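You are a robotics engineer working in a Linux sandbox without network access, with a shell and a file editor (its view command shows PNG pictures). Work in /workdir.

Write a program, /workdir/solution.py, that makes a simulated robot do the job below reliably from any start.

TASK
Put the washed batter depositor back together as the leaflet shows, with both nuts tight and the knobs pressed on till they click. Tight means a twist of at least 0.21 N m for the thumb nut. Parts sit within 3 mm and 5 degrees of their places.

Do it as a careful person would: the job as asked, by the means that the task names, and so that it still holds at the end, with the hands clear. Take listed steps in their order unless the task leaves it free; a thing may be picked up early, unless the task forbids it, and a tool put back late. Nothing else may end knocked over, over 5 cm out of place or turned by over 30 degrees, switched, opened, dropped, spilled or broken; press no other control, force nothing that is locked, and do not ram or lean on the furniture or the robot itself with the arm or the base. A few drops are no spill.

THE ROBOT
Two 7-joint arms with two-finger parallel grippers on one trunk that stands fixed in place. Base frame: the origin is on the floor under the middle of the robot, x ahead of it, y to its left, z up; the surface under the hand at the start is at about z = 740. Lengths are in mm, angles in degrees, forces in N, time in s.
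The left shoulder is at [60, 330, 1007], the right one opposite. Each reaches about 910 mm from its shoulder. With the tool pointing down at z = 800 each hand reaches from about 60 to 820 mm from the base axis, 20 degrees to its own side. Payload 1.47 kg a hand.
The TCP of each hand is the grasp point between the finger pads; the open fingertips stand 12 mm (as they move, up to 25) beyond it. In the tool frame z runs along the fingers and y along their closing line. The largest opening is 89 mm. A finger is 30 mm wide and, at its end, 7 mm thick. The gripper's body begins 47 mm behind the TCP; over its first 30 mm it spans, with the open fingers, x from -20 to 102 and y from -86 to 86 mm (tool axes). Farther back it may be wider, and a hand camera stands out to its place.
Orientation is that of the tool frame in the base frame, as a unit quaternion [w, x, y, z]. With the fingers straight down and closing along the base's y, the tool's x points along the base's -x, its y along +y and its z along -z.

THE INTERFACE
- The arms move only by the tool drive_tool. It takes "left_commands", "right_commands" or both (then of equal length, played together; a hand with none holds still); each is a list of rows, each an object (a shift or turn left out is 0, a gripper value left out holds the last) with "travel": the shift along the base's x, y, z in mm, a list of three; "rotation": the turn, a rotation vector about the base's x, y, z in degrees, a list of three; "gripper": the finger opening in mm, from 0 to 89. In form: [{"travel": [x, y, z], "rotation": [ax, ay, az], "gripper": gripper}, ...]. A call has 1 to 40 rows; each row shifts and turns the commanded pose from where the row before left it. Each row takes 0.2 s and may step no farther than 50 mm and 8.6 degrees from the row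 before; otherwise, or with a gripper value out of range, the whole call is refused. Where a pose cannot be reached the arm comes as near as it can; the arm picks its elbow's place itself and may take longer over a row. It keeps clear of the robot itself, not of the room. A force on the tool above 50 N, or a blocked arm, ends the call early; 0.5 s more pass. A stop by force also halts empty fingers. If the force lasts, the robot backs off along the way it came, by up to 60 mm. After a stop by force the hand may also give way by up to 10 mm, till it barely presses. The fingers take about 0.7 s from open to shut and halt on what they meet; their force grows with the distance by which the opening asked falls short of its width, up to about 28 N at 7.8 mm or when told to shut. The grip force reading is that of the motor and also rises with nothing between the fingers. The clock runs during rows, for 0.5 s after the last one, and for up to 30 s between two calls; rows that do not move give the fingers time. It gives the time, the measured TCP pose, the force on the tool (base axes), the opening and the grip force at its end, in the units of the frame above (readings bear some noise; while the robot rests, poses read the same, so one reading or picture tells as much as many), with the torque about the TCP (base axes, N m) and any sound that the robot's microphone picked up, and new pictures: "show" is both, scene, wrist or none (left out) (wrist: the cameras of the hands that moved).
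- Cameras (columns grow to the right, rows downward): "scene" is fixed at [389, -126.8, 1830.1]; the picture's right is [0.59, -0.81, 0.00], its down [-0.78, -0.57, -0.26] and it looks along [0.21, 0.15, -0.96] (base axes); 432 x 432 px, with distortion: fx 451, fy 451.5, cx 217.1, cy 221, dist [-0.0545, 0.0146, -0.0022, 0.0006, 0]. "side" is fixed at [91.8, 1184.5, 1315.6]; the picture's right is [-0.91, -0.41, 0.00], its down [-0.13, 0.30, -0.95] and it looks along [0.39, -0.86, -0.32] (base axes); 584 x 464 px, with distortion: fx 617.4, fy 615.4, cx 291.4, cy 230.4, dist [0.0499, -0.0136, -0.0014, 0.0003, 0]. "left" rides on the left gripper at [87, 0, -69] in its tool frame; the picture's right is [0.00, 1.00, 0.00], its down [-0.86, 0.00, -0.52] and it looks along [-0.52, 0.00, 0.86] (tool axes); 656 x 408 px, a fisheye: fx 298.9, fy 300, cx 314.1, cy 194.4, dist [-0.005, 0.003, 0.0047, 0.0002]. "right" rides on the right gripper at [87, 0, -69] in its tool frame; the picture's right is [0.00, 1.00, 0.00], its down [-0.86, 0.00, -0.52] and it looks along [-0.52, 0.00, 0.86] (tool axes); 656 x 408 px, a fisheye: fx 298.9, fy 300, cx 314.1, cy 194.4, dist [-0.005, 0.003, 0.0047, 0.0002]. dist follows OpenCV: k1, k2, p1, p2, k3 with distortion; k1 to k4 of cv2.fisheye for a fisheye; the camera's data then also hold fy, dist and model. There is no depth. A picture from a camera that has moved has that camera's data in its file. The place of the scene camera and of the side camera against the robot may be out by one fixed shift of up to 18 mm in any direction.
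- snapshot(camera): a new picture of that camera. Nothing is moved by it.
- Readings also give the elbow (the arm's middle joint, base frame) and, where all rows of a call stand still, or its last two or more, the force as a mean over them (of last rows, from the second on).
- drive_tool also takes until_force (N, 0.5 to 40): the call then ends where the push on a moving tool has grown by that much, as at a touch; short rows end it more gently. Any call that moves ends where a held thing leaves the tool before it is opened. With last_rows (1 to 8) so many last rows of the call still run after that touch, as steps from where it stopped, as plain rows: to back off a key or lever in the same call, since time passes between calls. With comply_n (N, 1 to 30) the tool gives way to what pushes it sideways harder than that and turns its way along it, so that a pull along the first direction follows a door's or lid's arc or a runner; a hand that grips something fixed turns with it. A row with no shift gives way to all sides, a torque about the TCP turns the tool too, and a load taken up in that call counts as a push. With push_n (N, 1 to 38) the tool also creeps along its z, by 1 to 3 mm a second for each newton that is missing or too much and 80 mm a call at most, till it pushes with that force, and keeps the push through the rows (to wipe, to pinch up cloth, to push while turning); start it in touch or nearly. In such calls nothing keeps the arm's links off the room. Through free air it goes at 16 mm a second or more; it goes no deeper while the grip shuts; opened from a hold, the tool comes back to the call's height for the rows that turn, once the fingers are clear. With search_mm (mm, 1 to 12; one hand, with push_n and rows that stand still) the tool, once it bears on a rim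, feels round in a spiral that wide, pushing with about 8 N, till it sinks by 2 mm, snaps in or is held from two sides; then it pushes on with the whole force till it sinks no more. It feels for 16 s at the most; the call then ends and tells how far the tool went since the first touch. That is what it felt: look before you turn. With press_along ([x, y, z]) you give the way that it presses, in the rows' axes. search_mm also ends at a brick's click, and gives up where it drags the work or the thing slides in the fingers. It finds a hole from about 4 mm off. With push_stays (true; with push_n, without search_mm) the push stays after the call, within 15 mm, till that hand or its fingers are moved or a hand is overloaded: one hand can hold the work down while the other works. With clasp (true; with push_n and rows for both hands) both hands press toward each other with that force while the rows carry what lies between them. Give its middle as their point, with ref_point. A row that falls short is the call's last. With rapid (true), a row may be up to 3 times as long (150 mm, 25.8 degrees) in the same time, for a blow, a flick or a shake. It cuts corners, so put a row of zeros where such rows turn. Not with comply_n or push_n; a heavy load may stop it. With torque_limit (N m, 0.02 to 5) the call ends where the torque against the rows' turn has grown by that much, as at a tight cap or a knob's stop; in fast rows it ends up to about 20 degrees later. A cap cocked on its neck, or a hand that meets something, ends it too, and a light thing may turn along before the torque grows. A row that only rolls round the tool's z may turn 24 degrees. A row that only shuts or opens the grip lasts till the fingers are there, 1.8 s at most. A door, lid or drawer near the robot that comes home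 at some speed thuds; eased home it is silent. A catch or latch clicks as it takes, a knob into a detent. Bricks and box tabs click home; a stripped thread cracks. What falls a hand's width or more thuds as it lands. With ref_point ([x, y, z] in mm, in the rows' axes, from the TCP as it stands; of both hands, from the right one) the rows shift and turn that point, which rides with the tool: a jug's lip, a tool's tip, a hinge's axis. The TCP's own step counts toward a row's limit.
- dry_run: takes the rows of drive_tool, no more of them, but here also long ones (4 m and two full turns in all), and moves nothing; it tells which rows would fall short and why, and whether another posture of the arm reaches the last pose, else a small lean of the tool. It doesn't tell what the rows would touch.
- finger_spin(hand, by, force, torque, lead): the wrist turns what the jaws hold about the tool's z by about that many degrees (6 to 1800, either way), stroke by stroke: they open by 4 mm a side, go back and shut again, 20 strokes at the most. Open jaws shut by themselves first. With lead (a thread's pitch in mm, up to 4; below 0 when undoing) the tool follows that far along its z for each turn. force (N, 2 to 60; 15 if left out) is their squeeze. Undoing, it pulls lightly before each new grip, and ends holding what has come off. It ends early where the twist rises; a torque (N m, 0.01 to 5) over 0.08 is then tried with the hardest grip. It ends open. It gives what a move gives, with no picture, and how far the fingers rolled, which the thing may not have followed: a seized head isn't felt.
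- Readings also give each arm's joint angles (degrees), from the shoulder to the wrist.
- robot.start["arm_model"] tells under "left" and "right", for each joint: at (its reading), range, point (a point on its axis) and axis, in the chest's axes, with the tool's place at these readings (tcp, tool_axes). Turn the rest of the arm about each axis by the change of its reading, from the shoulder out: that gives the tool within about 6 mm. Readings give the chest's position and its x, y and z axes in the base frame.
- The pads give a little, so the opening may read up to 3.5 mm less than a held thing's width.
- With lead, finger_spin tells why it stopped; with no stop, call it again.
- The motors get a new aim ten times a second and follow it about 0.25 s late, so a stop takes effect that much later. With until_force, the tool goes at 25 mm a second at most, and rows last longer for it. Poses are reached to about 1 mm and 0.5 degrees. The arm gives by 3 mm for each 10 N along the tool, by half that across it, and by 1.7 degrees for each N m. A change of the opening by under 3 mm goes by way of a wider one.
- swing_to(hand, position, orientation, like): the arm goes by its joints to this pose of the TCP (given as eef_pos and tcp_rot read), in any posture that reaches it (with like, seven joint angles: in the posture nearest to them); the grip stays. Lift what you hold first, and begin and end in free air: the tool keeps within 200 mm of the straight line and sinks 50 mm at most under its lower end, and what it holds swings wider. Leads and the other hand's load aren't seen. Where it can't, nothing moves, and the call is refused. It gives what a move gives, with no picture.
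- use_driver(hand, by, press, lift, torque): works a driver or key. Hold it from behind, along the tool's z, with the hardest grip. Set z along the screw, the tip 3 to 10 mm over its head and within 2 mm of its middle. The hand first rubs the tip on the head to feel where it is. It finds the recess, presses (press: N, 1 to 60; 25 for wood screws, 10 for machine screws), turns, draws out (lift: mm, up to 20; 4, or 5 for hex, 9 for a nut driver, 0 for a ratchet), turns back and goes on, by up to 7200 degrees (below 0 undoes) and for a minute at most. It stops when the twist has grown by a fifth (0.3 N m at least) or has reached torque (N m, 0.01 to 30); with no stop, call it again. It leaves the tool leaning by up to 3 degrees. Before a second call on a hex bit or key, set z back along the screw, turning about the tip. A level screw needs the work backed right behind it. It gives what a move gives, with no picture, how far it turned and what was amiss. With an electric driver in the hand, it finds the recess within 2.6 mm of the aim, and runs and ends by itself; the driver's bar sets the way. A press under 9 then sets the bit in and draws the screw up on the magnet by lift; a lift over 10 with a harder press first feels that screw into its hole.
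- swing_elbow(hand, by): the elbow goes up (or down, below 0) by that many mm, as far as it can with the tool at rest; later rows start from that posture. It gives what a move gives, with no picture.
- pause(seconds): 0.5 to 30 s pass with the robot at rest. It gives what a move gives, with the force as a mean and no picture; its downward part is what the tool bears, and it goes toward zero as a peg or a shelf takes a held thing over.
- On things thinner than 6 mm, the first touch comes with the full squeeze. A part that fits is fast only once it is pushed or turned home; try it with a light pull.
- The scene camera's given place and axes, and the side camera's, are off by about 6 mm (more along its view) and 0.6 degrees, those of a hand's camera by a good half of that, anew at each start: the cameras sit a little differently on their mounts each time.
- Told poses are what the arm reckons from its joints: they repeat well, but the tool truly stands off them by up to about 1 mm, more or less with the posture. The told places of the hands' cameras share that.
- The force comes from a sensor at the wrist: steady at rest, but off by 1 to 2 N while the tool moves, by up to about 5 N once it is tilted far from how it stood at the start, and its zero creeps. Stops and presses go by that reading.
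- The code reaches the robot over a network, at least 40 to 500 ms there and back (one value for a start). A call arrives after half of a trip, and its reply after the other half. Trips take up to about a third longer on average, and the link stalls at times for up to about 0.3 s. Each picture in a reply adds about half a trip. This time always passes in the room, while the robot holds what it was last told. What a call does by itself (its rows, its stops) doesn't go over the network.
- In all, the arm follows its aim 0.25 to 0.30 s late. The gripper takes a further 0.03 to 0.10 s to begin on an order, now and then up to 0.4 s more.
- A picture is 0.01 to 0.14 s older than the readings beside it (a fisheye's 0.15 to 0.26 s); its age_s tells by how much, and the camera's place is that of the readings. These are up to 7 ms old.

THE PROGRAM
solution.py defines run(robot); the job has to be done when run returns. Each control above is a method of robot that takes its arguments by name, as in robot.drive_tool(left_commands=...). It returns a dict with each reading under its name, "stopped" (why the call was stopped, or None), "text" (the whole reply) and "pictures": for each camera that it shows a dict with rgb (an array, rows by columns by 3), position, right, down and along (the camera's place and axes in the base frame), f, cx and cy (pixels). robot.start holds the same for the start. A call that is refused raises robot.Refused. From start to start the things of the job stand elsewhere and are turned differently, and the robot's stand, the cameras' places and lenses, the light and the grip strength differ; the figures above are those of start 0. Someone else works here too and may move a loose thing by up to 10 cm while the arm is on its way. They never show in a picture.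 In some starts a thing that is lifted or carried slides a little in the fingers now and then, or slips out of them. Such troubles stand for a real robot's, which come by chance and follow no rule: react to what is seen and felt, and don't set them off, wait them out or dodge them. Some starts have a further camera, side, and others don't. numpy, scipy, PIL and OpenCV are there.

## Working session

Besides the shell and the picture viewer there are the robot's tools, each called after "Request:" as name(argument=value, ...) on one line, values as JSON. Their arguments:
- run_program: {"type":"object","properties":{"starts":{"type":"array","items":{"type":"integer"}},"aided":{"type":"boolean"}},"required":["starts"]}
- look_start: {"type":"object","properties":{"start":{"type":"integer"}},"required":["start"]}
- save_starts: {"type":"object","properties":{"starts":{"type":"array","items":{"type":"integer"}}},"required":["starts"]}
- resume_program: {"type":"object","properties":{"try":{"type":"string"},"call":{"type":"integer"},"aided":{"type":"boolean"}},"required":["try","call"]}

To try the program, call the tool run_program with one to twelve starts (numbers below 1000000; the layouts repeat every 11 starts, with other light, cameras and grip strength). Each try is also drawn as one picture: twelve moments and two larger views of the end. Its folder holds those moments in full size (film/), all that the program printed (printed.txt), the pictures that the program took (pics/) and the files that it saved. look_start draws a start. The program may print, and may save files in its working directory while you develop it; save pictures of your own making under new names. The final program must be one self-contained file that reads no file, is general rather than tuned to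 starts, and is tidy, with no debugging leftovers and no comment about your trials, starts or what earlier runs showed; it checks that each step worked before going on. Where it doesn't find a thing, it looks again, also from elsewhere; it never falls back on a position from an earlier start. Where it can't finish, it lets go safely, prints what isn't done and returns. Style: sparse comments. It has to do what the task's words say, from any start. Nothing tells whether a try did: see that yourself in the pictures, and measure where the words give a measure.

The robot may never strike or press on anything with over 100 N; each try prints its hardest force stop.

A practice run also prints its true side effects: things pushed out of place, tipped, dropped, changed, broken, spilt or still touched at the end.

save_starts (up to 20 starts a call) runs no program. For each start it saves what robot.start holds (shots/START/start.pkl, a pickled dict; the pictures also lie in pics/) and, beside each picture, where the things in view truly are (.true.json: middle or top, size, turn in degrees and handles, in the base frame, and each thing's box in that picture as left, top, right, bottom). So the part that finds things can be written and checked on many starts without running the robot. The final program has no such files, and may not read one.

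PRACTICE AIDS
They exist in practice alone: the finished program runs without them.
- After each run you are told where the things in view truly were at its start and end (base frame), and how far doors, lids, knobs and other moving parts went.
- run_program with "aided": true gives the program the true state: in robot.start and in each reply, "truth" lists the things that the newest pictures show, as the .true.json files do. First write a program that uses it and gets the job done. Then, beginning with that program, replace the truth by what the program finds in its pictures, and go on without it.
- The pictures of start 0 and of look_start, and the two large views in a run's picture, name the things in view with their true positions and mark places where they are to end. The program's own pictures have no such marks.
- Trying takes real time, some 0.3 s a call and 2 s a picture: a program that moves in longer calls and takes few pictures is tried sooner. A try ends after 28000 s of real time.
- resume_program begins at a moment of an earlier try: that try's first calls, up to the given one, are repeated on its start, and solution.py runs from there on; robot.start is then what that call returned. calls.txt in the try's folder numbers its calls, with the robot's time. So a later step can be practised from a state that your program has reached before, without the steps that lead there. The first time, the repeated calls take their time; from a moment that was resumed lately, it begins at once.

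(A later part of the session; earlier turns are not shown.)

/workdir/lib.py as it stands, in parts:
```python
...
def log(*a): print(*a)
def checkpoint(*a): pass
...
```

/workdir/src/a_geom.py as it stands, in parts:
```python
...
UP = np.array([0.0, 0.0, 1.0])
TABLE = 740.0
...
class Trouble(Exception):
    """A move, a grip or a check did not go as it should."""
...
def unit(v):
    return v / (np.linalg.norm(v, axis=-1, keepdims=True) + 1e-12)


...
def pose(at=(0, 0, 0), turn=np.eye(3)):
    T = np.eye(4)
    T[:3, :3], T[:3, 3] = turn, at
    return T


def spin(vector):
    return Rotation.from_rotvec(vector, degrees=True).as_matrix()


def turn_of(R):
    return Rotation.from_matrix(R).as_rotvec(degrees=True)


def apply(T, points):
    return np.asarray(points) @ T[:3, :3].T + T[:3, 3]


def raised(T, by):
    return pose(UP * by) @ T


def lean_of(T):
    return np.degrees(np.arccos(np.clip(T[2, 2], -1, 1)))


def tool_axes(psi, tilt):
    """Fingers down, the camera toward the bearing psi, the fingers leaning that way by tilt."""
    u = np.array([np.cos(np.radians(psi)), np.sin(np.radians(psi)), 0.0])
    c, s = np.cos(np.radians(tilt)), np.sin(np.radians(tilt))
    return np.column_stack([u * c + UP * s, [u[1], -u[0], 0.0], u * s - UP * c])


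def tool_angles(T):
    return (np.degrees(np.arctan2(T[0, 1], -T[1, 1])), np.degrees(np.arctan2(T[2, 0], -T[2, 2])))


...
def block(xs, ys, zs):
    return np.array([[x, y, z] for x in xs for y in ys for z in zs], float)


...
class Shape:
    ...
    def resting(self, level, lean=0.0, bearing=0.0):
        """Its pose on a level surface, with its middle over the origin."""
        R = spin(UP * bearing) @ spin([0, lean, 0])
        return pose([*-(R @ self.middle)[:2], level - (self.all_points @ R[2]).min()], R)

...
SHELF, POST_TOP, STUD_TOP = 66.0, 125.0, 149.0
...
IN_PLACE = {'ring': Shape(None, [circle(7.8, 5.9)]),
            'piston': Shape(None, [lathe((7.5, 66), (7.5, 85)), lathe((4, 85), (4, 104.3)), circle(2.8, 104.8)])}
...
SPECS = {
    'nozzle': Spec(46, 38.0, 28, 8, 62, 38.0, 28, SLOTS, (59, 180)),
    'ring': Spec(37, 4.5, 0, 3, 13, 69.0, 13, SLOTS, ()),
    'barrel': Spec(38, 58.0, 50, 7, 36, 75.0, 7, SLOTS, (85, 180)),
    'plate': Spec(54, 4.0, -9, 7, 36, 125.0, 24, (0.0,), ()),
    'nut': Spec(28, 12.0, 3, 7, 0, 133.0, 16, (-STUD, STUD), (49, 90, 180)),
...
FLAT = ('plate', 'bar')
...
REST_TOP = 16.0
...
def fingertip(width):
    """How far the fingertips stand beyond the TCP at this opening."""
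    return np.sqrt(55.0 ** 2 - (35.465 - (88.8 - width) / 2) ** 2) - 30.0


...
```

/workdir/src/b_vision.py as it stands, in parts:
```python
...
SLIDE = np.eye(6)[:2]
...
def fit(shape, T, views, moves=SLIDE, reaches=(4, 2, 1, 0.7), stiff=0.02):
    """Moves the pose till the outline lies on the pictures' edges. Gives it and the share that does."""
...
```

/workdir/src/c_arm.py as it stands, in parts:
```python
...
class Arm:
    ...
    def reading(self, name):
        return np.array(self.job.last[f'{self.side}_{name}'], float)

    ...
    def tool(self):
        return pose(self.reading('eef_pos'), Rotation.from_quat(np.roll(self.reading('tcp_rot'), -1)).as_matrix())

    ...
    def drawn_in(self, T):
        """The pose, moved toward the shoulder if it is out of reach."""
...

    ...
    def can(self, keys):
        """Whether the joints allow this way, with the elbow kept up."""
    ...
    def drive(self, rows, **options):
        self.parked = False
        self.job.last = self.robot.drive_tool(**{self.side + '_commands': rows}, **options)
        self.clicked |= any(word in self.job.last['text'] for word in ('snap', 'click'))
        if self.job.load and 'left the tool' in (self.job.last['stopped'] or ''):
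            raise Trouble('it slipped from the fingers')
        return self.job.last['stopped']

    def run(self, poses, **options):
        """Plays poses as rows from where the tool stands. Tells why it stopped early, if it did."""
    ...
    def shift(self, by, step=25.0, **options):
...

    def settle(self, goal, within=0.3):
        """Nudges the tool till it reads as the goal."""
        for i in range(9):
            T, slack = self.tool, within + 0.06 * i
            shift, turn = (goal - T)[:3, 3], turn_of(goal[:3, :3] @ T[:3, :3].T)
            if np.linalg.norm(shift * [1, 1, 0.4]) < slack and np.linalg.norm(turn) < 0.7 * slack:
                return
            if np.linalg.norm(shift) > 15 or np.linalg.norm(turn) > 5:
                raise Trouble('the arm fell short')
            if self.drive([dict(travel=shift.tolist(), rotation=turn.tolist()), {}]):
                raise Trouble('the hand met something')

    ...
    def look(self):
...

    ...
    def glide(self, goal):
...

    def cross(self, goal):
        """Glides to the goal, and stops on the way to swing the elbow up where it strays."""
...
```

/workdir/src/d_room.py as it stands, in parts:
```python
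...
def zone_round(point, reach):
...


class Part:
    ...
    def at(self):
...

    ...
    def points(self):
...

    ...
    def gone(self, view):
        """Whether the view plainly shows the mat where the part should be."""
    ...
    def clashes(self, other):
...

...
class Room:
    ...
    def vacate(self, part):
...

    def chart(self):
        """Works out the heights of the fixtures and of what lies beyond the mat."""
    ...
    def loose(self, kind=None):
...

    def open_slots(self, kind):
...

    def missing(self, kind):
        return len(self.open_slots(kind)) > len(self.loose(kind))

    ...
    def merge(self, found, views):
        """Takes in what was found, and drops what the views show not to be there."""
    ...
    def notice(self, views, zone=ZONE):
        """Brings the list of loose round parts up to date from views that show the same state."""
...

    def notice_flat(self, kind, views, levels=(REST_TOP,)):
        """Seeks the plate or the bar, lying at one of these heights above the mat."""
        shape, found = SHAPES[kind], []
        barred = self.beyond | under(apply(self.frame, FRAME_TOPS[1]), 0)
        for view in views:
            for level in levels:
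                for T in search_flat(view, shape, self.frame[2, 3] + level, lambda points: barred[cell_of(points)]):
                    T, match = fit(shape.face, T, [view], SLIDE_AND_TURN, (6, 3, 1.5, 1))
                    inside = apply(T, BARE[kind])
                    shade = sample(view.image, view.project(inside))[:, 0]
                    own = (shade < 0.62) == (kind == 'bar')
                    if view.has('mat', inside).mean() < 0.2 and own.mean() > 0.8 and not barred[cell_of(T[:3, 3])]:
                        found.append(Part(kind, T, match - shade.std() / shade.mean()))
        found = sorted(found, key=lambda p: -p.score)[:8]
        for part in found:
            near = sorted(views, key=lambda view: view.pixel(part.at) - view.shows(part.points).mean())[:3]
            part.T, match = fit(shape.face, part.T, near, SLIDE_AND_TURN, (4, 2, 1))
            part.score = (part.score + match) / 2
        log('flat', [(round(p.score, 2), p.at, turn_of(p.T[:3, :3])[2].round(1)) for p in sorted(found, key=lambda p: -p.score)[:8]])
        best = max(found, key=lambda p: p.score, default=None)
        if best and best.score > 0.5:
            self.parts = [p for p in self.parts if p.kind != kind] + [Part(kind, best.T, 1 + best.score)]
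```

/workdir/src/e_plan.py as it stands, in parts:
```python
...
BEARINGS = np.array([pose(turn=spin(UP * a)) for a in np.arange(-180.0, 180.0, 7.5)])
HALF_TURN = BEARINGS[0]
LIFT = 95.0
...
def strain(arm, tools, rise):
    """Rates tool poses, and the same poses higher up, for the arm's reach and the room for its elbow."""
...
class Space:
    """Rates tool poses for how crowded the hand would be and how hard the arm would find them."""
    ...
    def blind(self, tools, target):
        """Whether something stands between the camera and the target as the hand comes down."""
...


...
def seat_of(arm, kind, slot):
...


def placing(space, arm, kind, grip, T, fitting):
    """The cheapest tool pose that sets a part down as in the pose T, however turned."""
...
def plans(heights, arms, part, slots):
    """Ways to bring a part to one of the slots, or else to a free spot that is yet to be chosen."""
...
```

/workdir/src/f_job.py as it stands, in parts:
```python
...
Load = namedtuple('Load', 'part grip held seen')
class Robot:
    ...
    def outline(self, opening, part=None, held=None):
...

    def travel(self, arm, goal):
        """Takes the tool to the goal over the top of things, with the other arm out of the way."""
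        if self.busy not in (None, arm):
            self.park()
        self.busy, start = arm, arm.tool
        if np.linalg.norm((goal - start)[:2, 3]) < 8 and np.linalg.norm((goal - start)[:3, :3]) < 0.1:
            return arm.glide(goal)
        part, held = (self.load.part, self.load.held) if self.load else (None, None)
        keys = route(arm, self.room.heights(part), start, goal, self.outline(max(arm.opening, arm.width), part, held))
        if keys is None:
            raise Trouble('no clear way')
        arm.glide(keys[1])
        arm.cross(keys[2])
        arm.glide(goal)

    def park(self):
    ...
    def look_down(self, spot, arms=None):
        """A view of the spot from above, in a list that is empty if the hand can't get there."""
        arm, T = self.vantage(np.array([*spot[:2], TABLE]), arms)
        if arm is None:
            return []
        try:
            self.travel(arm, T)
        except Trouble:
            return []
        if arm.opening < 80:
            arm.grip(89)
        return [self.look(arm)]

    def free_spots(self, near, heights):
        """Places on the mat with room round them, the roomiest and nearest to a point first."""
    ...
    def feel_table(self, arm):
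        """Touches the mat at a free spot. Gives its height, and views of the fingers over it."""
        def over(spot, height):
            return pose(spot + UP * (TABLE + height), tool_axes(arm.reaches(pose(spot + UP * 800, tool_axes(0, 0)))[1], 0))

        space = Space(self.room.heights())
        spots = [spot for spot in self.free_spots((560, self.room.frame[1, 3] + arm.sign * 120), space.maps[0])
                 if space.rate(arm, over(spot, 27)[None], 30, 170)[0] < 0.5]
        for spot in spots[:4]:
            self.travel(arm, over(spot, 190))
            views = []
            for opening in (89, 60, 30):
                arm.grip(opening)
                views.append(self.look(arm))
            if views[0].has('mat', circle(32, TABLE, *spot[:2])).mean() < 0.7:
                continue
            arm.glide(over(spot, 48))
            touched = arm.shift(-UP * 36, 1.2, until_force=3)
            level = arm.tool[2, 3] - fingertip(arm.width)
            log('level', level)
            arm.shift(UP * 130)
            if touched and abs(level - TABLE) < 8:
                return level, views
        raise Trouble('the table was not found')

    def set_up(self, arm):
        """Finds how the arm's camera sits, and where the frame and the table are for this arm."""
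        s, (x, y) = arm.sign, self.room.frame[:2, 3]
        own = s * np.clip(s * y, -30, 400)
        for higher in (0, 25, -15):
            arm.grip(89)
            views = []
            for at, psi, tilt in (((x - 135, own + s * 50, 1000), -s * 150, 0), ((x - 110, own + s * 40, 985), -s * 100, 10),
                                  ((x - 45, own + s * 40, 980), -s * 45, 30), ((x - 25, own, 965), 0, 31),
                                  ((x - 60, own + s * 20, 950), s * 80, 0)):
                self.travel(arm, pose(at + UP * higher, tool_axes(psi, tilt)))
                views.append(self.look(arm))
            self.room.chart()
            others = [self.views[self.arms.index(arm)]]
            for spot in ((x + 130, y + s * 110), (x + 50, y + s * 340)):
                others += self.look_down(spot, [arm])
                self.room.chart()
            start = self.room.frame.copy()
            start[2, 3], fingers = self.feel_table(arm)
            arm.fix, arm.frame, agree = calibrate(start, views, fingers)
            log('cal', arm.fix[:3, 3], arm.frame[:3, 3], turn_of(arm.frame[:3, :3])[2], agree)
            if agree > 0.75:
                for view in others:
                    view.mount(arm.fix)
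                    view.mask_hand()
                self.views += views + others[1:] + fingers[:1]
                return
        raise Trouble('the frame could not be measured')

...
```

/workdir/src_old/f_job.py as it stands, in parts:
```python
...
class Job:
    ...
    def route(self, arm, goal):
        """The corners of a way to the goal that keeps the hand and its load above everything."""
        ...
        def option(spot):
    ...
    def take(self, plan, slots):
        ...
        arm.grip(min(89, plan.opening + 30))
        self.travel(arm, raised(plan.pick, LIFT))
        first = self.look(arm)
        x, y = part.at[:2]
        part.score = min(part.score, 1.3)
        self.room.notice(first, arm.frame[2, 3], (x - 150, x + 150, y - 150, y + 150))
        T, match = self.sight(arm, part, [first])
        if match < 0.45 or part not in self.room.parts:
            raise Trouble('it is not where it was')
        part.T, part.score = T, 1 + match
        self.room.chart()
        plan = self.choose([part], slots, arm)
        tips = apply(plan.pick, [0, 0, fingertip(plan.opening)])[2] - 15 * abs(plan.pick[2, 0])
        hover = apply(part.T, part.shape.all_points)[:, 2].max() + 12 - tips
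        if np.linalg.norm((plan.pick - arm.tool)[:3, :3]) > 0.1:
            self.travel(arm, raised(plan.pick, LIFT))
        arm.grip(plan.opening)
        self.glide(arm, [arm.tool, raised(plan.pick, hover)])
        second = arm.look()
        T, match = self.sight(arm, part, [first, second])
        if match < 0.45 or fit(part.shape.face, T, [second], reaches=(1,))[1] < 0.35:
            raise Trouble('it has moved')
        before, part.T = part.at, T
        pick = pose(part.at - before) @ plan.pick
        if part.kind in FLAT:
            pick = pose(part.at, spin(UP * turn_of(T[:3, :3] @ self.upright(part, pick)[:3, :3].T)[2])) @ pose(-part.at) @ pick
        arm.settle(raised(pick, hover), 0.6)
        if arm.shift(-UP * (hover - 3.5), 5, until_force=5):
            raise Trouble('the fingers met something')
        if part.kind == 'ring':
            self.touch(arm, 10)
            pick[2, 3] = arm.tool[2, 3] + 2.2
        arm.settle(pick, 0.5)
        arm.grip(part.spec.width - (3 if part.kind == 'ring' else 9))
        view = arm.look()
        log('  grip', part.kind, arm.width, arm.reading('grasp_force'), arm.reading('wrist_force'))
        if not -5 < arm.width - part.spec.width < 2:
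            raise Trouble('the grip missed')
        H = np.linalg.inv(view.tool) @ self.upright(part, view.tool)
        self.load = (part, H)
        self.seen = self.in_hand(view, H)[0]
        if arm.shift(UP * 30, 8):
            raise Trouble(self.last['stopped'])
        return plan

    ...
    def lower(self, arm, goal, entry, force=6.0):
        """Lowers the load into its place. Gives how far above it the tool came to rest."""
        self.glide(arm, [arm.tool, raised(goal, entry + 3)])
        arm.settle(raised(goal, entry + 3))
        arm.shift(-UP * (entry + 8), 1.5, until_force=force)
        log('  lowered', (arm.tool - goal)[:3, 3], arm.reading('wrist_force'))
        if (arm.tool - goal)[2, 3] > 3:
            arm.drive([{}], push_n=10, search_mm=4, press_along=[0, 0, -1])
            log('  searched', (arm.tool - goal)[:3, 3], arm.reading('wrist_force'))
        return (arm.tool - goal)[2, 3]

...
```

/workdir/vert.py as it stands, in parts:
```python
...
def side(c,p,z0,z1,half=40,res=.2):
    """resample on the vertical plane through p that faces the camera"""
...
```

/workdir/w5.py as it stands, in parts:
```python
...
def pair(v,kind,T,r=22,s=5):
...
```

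```bash
cd /workdir && python3 - <<'E'
s=open('src/f_job.py').read()
s=s.replace("""        #NOTICE
""","""        self.room.notice(self.views)
        for kind in FLAT:
            self.room.notice_flat(kind, self.views)
""")
s=s.replace('''    def travel(self, arm, goal):
        """Takes the tool to the goal over the top of things, with the other arm out of the way."""
        if self.busy not in (None, arm):
            self.park()
        self.busy, start = arm, arm.tool
        if np.linalg.norm((goal - start)[:2, 3]) < 8 and np.linalg.norm((goal - start)[:3, :3]) < 0.1:
            return arm.glide(goal)
        part, held = (self.load.part, self.load.held) if self.load else (None, None)
        keys = route(arm, self.room.heights(part), start, goal, self.outline(max(arm.opening, arm.width), part, held))
        if keys is None:
            raise Trouble('no clear way')
        arm.glide(keys[1])
        arm.cross(keys[2])
        arm.glide(goal)
''','''    def travel(self, arm, goal, opening=None):
        """Takes the tool to the goal over the top of things, with the other arm out of the way."""
        if self.busy not in (None, arm):
            self.park()
        self.busy, start = arm, arm.tool
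        if np.linalg.norm((goal - start)[:2, 3]) > 8 or np.linalg.norm((goal - start)[:3, :3]) > 0.1:
            part, held = (self.load.part, self.load.held) if self.load else (None, None)
            keys = route(arm, self.room.heights(part), start, goal, self.outline(max(arm.width, opening or 0), part, held))
            if keys is None:
                raise Trouble('no clear way')
            arm.glide(keys[1])
            arm.cross(keys[2])
        if opening and opening != arm.opening:
            arm.grip(opening)
        arm.glide(goal)
''')
s=s.replace('''            self.travel(arm, T)
        except Trouble:
            return []
        if arm.opening < 80:
            arm.grip(89)
        return [self.look(arm)]
''','''            self.travel(arm, T, 89)
        except Trouble:
            return []
        return [self.look(arm)]

    def seek(self, kind, near):
        """Looks over the mat, outward from a point, till enough parts of the kind are known."""
        spots = block((400, 590, 790), np.arange(self.room.sides[0] + 110, self.room.sides[1] - 50, 190), [TABLE])
        views = []
        for spot in [near] + sorted(spots, key=lambda spot: np.linalg.norm((spot - near)[:2])):
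            if not self.room.missing(kind):
                return
            view = self.look_down(spot)
            views = views[-2:] + view
            self.room.notice(view)
            if kind in FLAT and len(views) > 1:
                self.room.notice_flat(kind, views, (REST_TOP, 0))
            elif kind not in FLAT and self.room.missing(kind):
                self.room.notice_aloft(kind, view)
            log('  seek', kind, spot[:2], [(p.at, round(lean_of(p.T)), round(p.score, 2)) for p in self.room.loose(kind)])
''')
s=s.replace('''            arm.grip(89)
            views = []
''','''            views = []
''').replace("self.travel(arm, pose(at + UP * higher, tool_axes(psi, tilt)))","self.travel(arm, pose(at + UP * higher, tool_axes(psi, tilt)), 89)")
open('src/f_job.py','w').write(s)

s=open('src/c_arm.py').read()
s=s.replace('''        for i in range(9):
            T, slack''','''        force = self.reading('wrist_force')
        for i in range(9):
            T, slack''').replace('''            if self.drive([dict(travel=shift.tolist(), rotation=turn.tolist()), {}]):
                raise''','''            stopped = self.drive([dict(travel=shift.tolist(), rotation=turn.tolist()), {}])
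            if stopped or np.linalg.norm(self.reading('wrist_force') - force) > 8:
                raise''')
open('src/c_arm.py','w').write(s)

s=open('src/d_room.py').read()
s=s.replace("return len(self.open_slots(kind)) > len(self.loose(kind))","return len(self.open_slots(kind)) > sum(p.misses < 2 for p in self.loose(kind))")
s=s.replace('''            self.parts = [p for p in self.parts if p.kind != kind] + [Part(kind, best.T, 1 + best.score)]
''','''            best.score += 1
            best.misses = max([p.misses for p in self.loose(kind) if p.clashes(best)], default=0)
            self.parts = [p for p in self.parts if p.kind != kind or not p.clashes(best) and p.misses] + [best]
''')
s=s.replace('''    def notice_flat(''','''    def notice_aloft(self, kind, views):
        """Seeks round parts that have fallen onto the depositor."""
        fitted, found = [p for p in self.parts if p.slot is not None], []
        for level in [SHELF] + [p.spec.seat + p.shape.height for p in fitted if p.kind in FLAT]:
            for view in views:
                for part in self.spot(view, kind, self.frame[2, 3] + level, zone_round(self.frame[:3, 3], 150), True):
                    x, y, _ = apply(np.linalg.inv(self.frame), part.at)
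                    if abs(x) < 30 and abs(y) < 138 and part.score > 1.4 and not any(part.clashes(p) for p in fitted):
                        found.append(part)
        self.merge(found, views)

    def notice_flat(''')
open('src/d_room.py','w').write(s)
E
cat > src/g_job.py <<'E'


# ---------------------------------------------------------------- the job

def squared(part, tool):
    """A part's pose in the tool frame once the pads have centred and squared it."""
    H = np.linalg.inv(tool) @ part.T
    grip, axis = apply(H, UP * part.spec.grip) * [1, 0, 1], unit(H[:3, 2] * [1, 0, 1])
    x = np.array([0, np.sign(H[1, 0]), 0.0]) if part.kind in FLAT else np.cross([0, -1.0, 0], axis)
    return pose(grip - axis * part.spec.grip, np.column_stack([x, np.cross(axis, x), axis]))


def apart(shape, A, B):
    return np.linalg.norm(apply(A, shape.all_points) - apply(B, shape.all_points), axis=1).max()


class Job(Robot):
    # ---- choosing

    def choose(self, parts, slots, arms=None, avoid=None):
        """The cheapest plan that can be carried out for one of the parts, or None."""
        options = []
        for part in parts:
            heights, early = self.room.heights(part), 2 * (part.at[0] > self.room.frame[0, 3])
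            options += [(plan.cost - early, plan, heights) for plan in plans(heights, arms or self.arms, part, slots)]
        for _, plan, heights in sorted(options, key=lambda option: option[0])[:30]:
            if plan.slot is None:
                plan = plan._replace(place=self.parking(plan.arm, plan.part, plan.grip, heights, slots, avoid))
            if plan.place is None:
                continue
            arm, start, goal = plan.arm, raised(plan.pick, 30), raised(plan.place, plan.part.spec.entry + 18)
            keys = route(arm, heights, start, goal, self.outline(plan.grip.width, plan.part, np.linalg.inv(plan.grip.tool)))
            if keys and arm.can([arm.tool, raised(plan.pick, LIFT), plan.pick, *keys[1:3], plan.place]):
                log('plan', plan.part.kind, plan.part.at, round(lean_of(plan.part.T)), arm.side, plan.cost, np.array(tool_angles(plan.pick)), plan.opening, plan.slot, np.array(tool_angles(plan.place)), plan.grip.lean, plan.place[:2, 3] if plan.slot is None else '')
                return plan
        return None

    def parking(self, arm, part, grip, heights, slots=(), avoid=None):
        """A tool pose that sets a part down on the mat, in reach of an arm that also reaches the slots."""
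        def reached(other, at):
            return strain(other, pose(at) @ BEARINGS @ pose(turn=tool_axes(0, 0)), LIFT).min() < 1.5

        space, level = Space(heights), arm.frame[2, 3]
        takers = [a for a in self.arms if any(reached(a, seat_of(a, part.kind, s)[:3, 3]) for s in slots)] or self.arms
        for spot in self.free_spots((520, 0), heights):
            useless = not part.fallen and np.linalg.norm((spot - part.at)[:2]) < 30
            if useless or avoid is not None and np.linalg.norm((spot - avoid)[:2]) < 130:
                continue
            if any(reached(other, spot + UP * level) for other in takers):
                cost, place = placing(space, arm, part.kind, grip, pose(spot) @ part.shape.resting(level, grip.lean), False)
                if cost < 4:
                    return place
        return None

    def make_room(self, kind):
        """A plan that moves a neighbour away from a part that can't be taken, or None."""
        pairs = [(np.linalg.norm((p.at - q.at)[:2]), p, q) for p in self.room.loose(kind) for q in self.room.loose()
                 if q.kind not in FLAT + (kind,)]
        for distance, part, neighbour in sorted(pairs, key=lambda pair: pair[0]):
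            plan = self.choose([neighbour], (), avoid=part.at) if distance < 120 + part.shape.radius else None
            if plan:
                return plan
        return None

    def walled_in(self):
        """A plan that brings forward a part that the growing depositor would put out of reach, or None."""
        order = list(SPECS)
        for part in self.room.loose():
            if part.kind in FLAT + ('nozzle',) or part.misses or part.at[0] < self.room.frame[0, 3] - 60:
                continue
            before = order[:order.index(part.kind)]
            then = [Part(k, seat_of(self.arms[0], k, s), slot=s) for k in before for s in SPECS[k].slots]
            then += [p for p in self.room.loose() if p.kind not in before]
            later = min([plan.cost for plan in plans(self.room.heights(part, then), self.arms, part, ())], default=99)
            plan = self.choose([part], ()) if later > 15 else None
            if plan and plan.cost < later - 3:
                log('  walled in', later)
                return plan
        return None

    # ---- taking

    def sight(self, arm, part, views):
        """Measures a loose part's pose. Gives it and the share of its edges that agree."""
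        shape, T = part.shape if part.fallen else part.shape.face, part.T
        lowest = part.points[:, 2].min() - arm.frame[2, 3]
        for level in (0, REST_TOP):
            if abs(lowest - level) < 2.5:
                T = raised(T, level - lowest)
        T, match = fit(shape, T, views, part.moves, (6, 3, 1.5, 0.7))
        across = unit(np.cross(UP + [0.01, 0, 0], T[:3, 2]))
        turns = np.eye(3) if part.kind in FLAT else [across, np.cross(across, T[:3, 2])]
        moves = np.vstack([np.eye(6)[:3], np.hstack([np.zeros_like(turns), turns])])
        free, better = fit(shape, T, views, moves, (5, 3, 1.5, 0.7), stiff=0.3)
        log('  sight', len(views), T[:3, 3], match, 'free', free[:3, 3], lean_of(free), better)
        if len(views) > 1 and better > match + (0.03 if part.fallen else 0.2):
            return free, better
        return T, max(match, better - 0.1)

    def approach(self, plan):
        """Looks at the part from above. Gives the view and the part as it is now known."""
        arm, part = plan.arm, plan.part
        self.travel(arm, raised(plan.pick, LIFT), plan.opening)
        view = self.look(arm)
        self.room.notice([view], zone_round(part.at, 160))
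        same = [p for p in self.room.loose(part.kind) if p.clashes(part)]
        if same:
            T, match = self.sight(arm, same[0], [view])
            if match > 0.45:
                same[0].T, same[0].score = T, 1 + match
                return view, same[0]
            same[0].misses += 1
        raise Trouble('it is not where it was')

    def take(self, plan, slots, avoid):
        arm = plan.arm
        first, part = self.approach(plan)
        part.misses += 1
        plan = self.choose([part], slots, [arm], avoid)
        if plan is None:
            raise Trouble('there is no room for the fingers')
        tips = apply(plan.pick, block((-15, 15), [0], [fingertip(plan.opening)]))[:, 2].min()
        hover = part.points[:, 2].max() + 12 - tips
        self.travel(arm, raised(plan.pick, LIFT if apart(part.shape, plan.pick, raised(arm.tool, -LIFT)) > 10 else hover), plan.opening)
        arm.glide(raised(plan.pick, hover))
        pick, second = plan.pick, arm.look()
        T, match = self.sight(arm, part, [first, second])
        if match > 0.45 and fit(part.shape if part.fallen else part.shape.face, T, [second], reaches=(1,))[1] > 0.35:
            moved = T @ np.linalg.inv(part.T)
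            pick = moved @ pick if part.fallen or part.kind in FLAT else pose(apply(moved, part.at) - part.at) @ pick
            part.T = T
        elif part.gone(second) or not Space(self.room.heights(part)).blind(pick[None], part.at)[0]:
            raise Trouble('it has moved')
        arm.settle(raised(pick, hover), 0.7)
        if arm.shift(-UP * (hover - 3.5), 5, until_force=5):
            raise Trouble('the fingers met something')
        if part.kind == 'ring':
            arm.shift(-UP * 12, 1.2, until_force=2.5)
        else:
            arm.settle(pick, 0.7)
        arm.grip(plan.grip.width - (3 if part.kind == 'ring' else 12 if part.fallen else 9))
        log('  grip', part.kind, arm.width, arm.reading('grasp_force'), (arm.tool - pick)[:3, 3])
        if not arm.opening + 1.3 < arm.width < plan.grip.width + 2.5:
            raise Trouble('the grip missed')
        view = arm.look()
        held = squared(part, view.tool)
        seen, match = self.in_hand(part, view, held)
        self.load = Load(part, plan.grip, seen if match > 0.6 and apart(part.shape, seen, held) > 3 else held, seen)
        self.room.vacate(part)
        if arm.shift(UP * 30, 8, until_force=15):
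            raise Trouble('it is stuck')
        part.misses -= 1
        return plan

    def in_hand(self, part, view, held):
        """Measures a held part's pose in the tool frame."""
        x, y, z = view.tool[:3, :3].T
        moves = np.array([np.r_[x, 0, 0, 0], np.r_[z, 0, 0, 0], np.r_[0, 0, 0, y], np.r_[0.3 * y, 0, 0, 0]])
        T, match = fit(part.shape.face, view.tool @ held, [view], moves, (4, 2, 1, 0.5), stiff=1.0)
        seen = np.linalg.inv(view.tool) @ T
        log('  in hand', apply(seen, part.shape.middle) - apply(held, part.shape.middle), turn_of(seen[:3, :3] @ held[:3, :3].T)[1], match)
        return seen, match

    def check_load(self, arm):
        """Makes sure that the part is still held, and follows it if it has slid in the fingers."""
        part, grip, held, before = self.load
        view = arm.look()
        if arm.width < arm.opening + 1:
            raise Trouble('it slipped from the fingers')
        seen, match = self.in_hand(part, view, before)
        if match > 0.5 and apart(part.shape, seen, before) > 2.5:
            log('  SLID')
            self.load = Load(part, grip, seen @ np.linalg.inv(before) @ held, seen)

    # ---- setting down and fitting

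    def release(self, arm, T, slot):
        part = self.load.part
        self.load, part.T, part.slot, part.score = None, T, slot, 1.3
        arm.grip(max(arm.width, part.spec.width) + 7)
        arm.shift(UP * 45, 15)

    def set_down(self, arm, place):
        part = self.load.part
        self.travel(arm, raised(place, 30))
        self.check_load(arm)
        gap = apply(arm.tool @ self.load.held, part.shape.all_points)[:, 2].min() - arm.frame[2, 3]
        arm.shift(-UP * max(gap - 7, 0), 12)
        arm.shift(-UP * 16, 1.3, until_force=3)
        T = arm.tool @ self.load.held
        if part.kind not in FLAT and lean_of(T) < 25:
            T = pose((*T[:2, 3], arm.frame[2, 3]))
        self.release(arm, T, None)
        self.room.notice([self.look(arm)], zone_round(part.at, 120))

    def lower(self, arm, goal, entry, force=6.0):
        """Lowers the load to its place, feeling for it if need be. Gives how far above it the tool came to rest."""
        arm.glide(raised(goal, entry + 3))
        arm.settle(raised(goal, entry + 3))
        arm.shift(-UP * (entry + 9), 1.5, until_force=force)
        log('  lowered', (arm.tool - goal)[:3, 3], arm.reading('wrist_force'))
        if (arm.tool - goal)[2, 3] > 3:
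            arm.drive([{}], push_n=10, search_mm=4, press_along=[0, 0, -1])
            log('  searched', (arm.tool - goal)[:3, 3], arm.reading('wrist_force'))
        return (arm.tool - goal)[2, 3]

    def slide_in(self, arm, goal):
        return self.lower(arm, goal, self.load.part.spec.entry) < 2.5

    def drop_in(self, arm, goal):
        """The ring is let go at the rim of the nozzle's cup, where the fingers can't follow."""
        rim = raised(goal, SPECS['ring'].entry)
        arm.glide(raised(rim, 3))
        arm.settle(raised(rim, 3))
        arm.shift(-UP * 9, 1.2, until_force=3)
        log('  lowered', (arm.tool - rim)[:3, 3], arm.reading('wrist_force'))
        return True

    def press_on(self, arm, goal):
        arm.clicked = False
        arm.glide(raised(goal, 18))
        arm.settle(raised(goal, 18))
        arm.shift(-UP * 25, 1.5, until_force=6)
        log('  lowered', (arm.tool - goal)[:3, 3], arm.reading('wrist_force'))
        if not arm.clicked and (arm.tool - goal)[2, 3] > 8:
            arm.drive([{}], push_n=10, search_mm=4, press_along=[0, 0, -1])
        for force in (12, 20):
            if not arm.clicked and (arm.tool - goal)[2, 3] < 8:
                arm.shift(-UP * 15, 1.0, until_force=force)
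                log('  pressed', (arm.tool - goal)[:3, 3], arm.reading('wrist_force'))
        return arm.clicked

    def screw_on(self, arm, goal):
        if self.lower(arm, raised(goal, 8), 9, 4) > 3:
            return False
        arm.drive([dict(rotation=[0, 0, -15])] * 12, push_n=4, press_along=[0, 0, -1])
        log('  turned', (arm.tool - goal)[:3, 3], arm.reading('torque'))
        if not arm.shift(UP * 6, 0.7, until_force=8):
            return False
        log('  pulled', (arm.tool - goal)[:3, 3], arm.reading('wrist_force'))
        arm.drive([{}], push_n=1, press_along=[0, 0, -1])
        for _ in range(7):
            self.last = self.robot.finger_spin(hand=arm.side, by=1800, lead=1.25, torque=0.3)
            log('  spun', (arm.tool - goal)[:3, 3], self.last['stopped'])
            if self.last['stopped']:
                break
        if 'torque' not in (self.last['stopped'] or ''):
            raise Trouble('the nut did not tighten')
        return True

    def fit_in(self, plan):
        arm, part = plan.arm, plan.part
        seat, planned = seat_of(arm, part.kind, plan.slot), plan.place @ self.load.held
        if part.kind in FLAT:
            seat = seat if seat[:3, 0] @ planned[:3, 0] > 0 else seat @ HALF_TURN
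        else:
            seat = pose(seat[:3, 3], spin(UP * np.degrees(np.arctan2(planned[1, 0], planned[0, 0]))))
        way = {'ring': self.drop_in, 'nut': self.screw_on, 'knob': self.press_on}.get(part.kind, self.slide_in)
        for _ in range(3):
            self.travel(arm, raised(seat @ np.linalg.inv(self.load.held), part.spec.entry + 18))
            self.check_load(arm)
            goal = seat @ np.linalg.inv(self.load.held)
            if way(arm, goal):
                self.release(arm, seat, plan.slot)
                return self.confirm(arm, part)
            if arm.shift(UP * (part.spec.entry + 18 - (arm.tool - goal)[2, 3]), 4, until_force=25):
                raise Trouble('it is stuck')
        raise Trouble('it does not go into its place')

    def seated(self, part, view):
        shape = IN_PLACE.get(part.kind, part.shape.face)
        T, match = fit(shape, part.T, [view], SLIDE if part.kind in IN_PLACE else np.eye(6)[:3], stiff=0.1)
        log('  check', part.kind, (T - part.T)[:3, 3], match)
        return match > 0.5 and np.linalg.norm((T - part.T)[:3, 3]) < 3

    def confirm(self, arm, part):
        self.seated(part, arm.look())

    # ---- the whole

    def recover(self, kind):
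        """Gets the hand free and empty after trouble, and looks at what is there now."""
        arm, load = self.busy, self.load
        if arm is None:
            return
        where = arm.tool[:3, 3]
        if load and arm.opening + 1 < arm.width < load.grip.width + 2.5:
            arm.shift(UP * 25, 6, until_force=20)
            place = self.parking(arm, load.part._replace if 0 else load.part, load.grip, self.room.heights(load.part))
            if place is not None:
                return self.set_down(arm, place)
        if load:
            self.load = None
            self.room.parts.remove(load.part)
            self.room.toppled.add(load.part.kind)
            self.last = self.robot.pause(seconds=2)
        if arm.width < 80:
            arm.grip(arm.width + 8)
        arm.run([arm.drawn_in(raised(arm.tool, 15.0 * i)) for i in range(1, 1 + int(np.clip((TABLE + 160 - where[2]) / 15, 0, 6)))], until_force=15)
        self.room.notice([self.look(arm)], zone_round(where, 200))
        self.seek(load.part.kind if load else kind, where)

    def advance(self, kind):
        """Does the next thing toward fitting a part of this kind."""
        slots, avoid = self.room.open_slots(kind), None
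        if not self.room.loose(kind) or all(p.misses > 1 for p in self.room.loose(kind)):
            self.seek(kind, self.room.frame[:3, 3] + [120, 0, 0])
        plan = self.walled_in() if len(slots) == len(SPECS[kind].slots) else None
        plan = plan or self.choose(self.room.loose(kind), slots)
        if plan is None:
            plan = self.make_room(kind)
            avoid = plan and plan.part.at
        if plan is None:
            raise Trouble('it was not found, or there is no way to take it')
        plan = self.take(plan, slots if plan.part.kind == kind else (), avoid)
        if plan.slot is None:
            self.set_down(plan.arm, plan.place)
        else:
            self.fit_in(plan)

    def assemble(self):
        for kind in SPECS:
            if self.room.missing(kind):
                self.seek(kind, self.room.frame[:3, 3] + [120, 0, 0])
        for kind in SPECS:
            tries = 0
            while self.room.open_slots(kind):
                checkpoint(self, kind)
                left = len(self.room.open_slots(kind))
                try:
                    self.advance(kind)
                except Trouble as trouble:
                    log('TROUBLE', trouble)
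                    for _ in range(3):
                        try:
                            self.recover(kind)
                            break
                        except Trouble as again:
                            log('TROUBLE again', again)
                tries = 0 if len(self.room.open_slots(kind)) < left else tries + 1
                if tries > 12:
                    raise Trouble(f'a {kind} could not be fitted')
        self.park()
E
sed -i 's/load.part._replace if 0 else load.part/load.part/' src/g_job.py
cat > w8.py <<'E'
# plan-only dry run on a surveyed layout
from off import *
import lib
def sim(s):
    job=load(f'018_start{s}'); R=job.room
    for a in job.arms: a.clicked=False
    R.parts=[Part(k,T,sc) for k,T,sc in pickle.load(open(f'v/parts{s}.pkl','rb'))]
    lib.log=lambda *a:None
    for k in FLAT: R.notice_flat(k,job.views)
    R.chart(); out=[]
    for kind in SPECS:
        tries=0
        while R.open_slots(kind) and tries<8:
            tries+=1; slots=R.open_slots(kind); t=time.time(); tag=''
            plan=job.walled_in() if len(slots)==len(SPECS[kind].slots) else None
            if plan: tag='W'
            plan=plan or job.choose(R.loose(kind),slots)
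            if not plan: plan=job.make_room(kind); tag='M'
            if not plan: out.append(f'NOPLAN {kind} {[p.at.round() for p in R.loose(kind)]}'); R.parts+=[Part(kind,seat_of(job.arms[0],kind,x),slot=x) for x in slots]; break
            p=plan.part; a0,a1=tool_angles(plan.pick),tool_angles(plan.place)
            if plan.cost>6 or tag or plan.slot is None or p.fallen: out.append(f'{tag}{p.kind}({p.at[0]:.0f},{p.at[1]:.0f}){plan.arm.side[0]} c{plan.cost:.0f} t{a0[1]:.0f}/{a1[1]:.0f}'+(f'->{plan.place[:2,3].round()}' if plan.slot is None else '')+f' {time.time()-t:.0f}s')
            R.vacate(p); p.T=plan.place@np.linalg.inv(plan.grip.tool); p.slot=plan.slot; R.chart()
    return out
for s in map(int,sys.argv[1:]):
    t=time.time(); print(s,'; '.join(sim(s)),f'[{time.time()-t:.0f}s]',flush=True)
E
python3 w8.py 0 1 2 3 4 5 > v/o1 2>&1 & python3 w8.py 6 7 8 9 10 > v/o2 2>&1; wait; cat v/o1 v/o2
```

```text
0 Wnut(785,-75)r c10 t18/18->[399.  -9.] 0s; nozzle(584,-49)l c12 t-18/41 0s; nut(766,-172)r c9 t18/18->[399.  -9.] 0s; NOPLAN bar [array([ 680., -315.,  760.])] [20s]
1 ring(614,170)l c10 t24/24->[419.  -1.] 1s; Mpiston(514,348)l c7 t0/0->[420.   0.] 0s; Mbarrel(448,297)l c7 t0/0->[460. 120.] 0s; NOPLAN ring [array([577., 289., 743.])]; nut(794,173)l c11 t18/18->[471. 121.] 0s; nut(470,120)l c7 t0/0->[430. 130.] 0s; nut(430,130)l c7 t0/0->[470. 120.] 0s; nut(470,120)l c7 t0/0->[430. 130.] 0s; nut(430,130)l c7 t0/0->[470. 120.] 0s; nut(470,120)l c7 t0/0->[430. 130.] 0s; nut(430,130)l c7 t0/0->[470. 120.] 0s; NOPLAN bar [array([ 660., -211.,  760.])] [25s]
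2 Wknob(656,-115)r c12 t0/0->[420.   0.] 1s; Mknob(537,-300)r c8 t0/0->[530. -20.] 0s; NOPLAN bar [array([ 660., -258.,  760.])]; knob(602,103)r c11 t42/42->[516.   5.] 1s [21s]
3 Wnut(772,-134)r c9 t12/12->[481.  21.] 1s; nut(566,-199)r c8 t0/0->[ 520. -100.] 0s; nut(520,-100)r c8 t0/0->[440.  70.] 0s; nut(440,70)l c7 t0/0->[520. 220.] 0s; nut(520,220)l c7 t0/0->[440.  70.] 0s; nut(440,70)l c7 t0/0->[520. 220.] 0s; nut(520,220)l c7 t0/0->[440.  70.] 0s; nut(440,70)l c7 t0/0->[520. 220.] 0s; Mknob(588,-316)r c8 t0/0->[450. -20.] 0s; NOPLAN bar [array([ 654., -461.,  760.])] [23s]
4 Wknob(777,-149)r c9 t12/12->[381.  79.] 0s; Wnut(765,-93)r c9 t12/12->[540. -91.] 1s; nozzle(734,121)l c23 t6/6->[447. -22.] 0s; nut(809,101)l c9 t30/30->[521.   2.] 0s; Mknob(633,-206)r c13 t18/18->[520.   1.] 1s; NOPLAN bar [array([ 701., -358.,  760.])] [23s]
5 ring(788,28)l c12 t24/24->[459. -31.] 0s; nut(712,-282)r c8 t0/0->[460. -30.] 1s; nut(471,-226)r c8 t0/0->[460. -30.] 0s; nut(460,-30)l c7 t0/0->[450.  10.] 0s; nut(450,10)l c7 t0/0->[460. -30.] 0s; nut(460,-30)l c7 t0/0->[450.  10.] 0s; nut(450,10)l c7 t0/0->[460. -30.] 0s; nut(460,-30)l c7 t0/0->[450.  10.] 0s; Mknob(598,-64)l c8 t0/0->[380. -80.] 1s; NOPLAN bar [array([ 659., -207.,  761.])] [23s]
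6 Wnut(765,18)l c10 t24/24->[431.  -9.] 1s; Mknob(779,-217)r c10 t12/12->[520.  -1.] 1s; NOPLAN bar [array([ 678., -359.,  760.])] [21s]
7 ring(438,-134)r c8 t0/0->[510.  50.] 0s; nut(814,83)l c11 t24/24->[511.  71.] 1s; nut(612,-6)l c11 t42/42->[522.  65.] 1s; Mknob(695,-369)r c8 t0/0->[520.  60.] 1s; NOPLAN bar [array([ 677., -266.,  760.])] [24s]
8 Wnut(798,27)l c10 t24/24->[441. -79.] 1s; nut(610,8)l c11 t42/42->[522. -45.] 1s; Mknob(739,-116)r c9 t12/12->[520. -51.] 1s; NOPLAN bar [array([ 692., -271.,  760.])]; NOPLAN knob [array([763.,  81., 751.])] [26s]
9 nozzle(526,84)l c3 t-30/42 0s; ring(784,43)l c11 t18/18->[438. -52.] 0s; nut(778,-104)r c10 t18/18->[469.  11.] 0s; NOPLAN bar [array([ 678., -267.,  761.])] [23s]
10 ring(783,39)l c14 t18/18->[438.  78.] 0s; nut(560,121)l c7 t0/0->[520.  90.] 0s; Mknob(501,-268)r c8 t0/0->[520.  90.] 0s; NOPLAN bar [array([ 661., -267.,  760.])] [20s]
```

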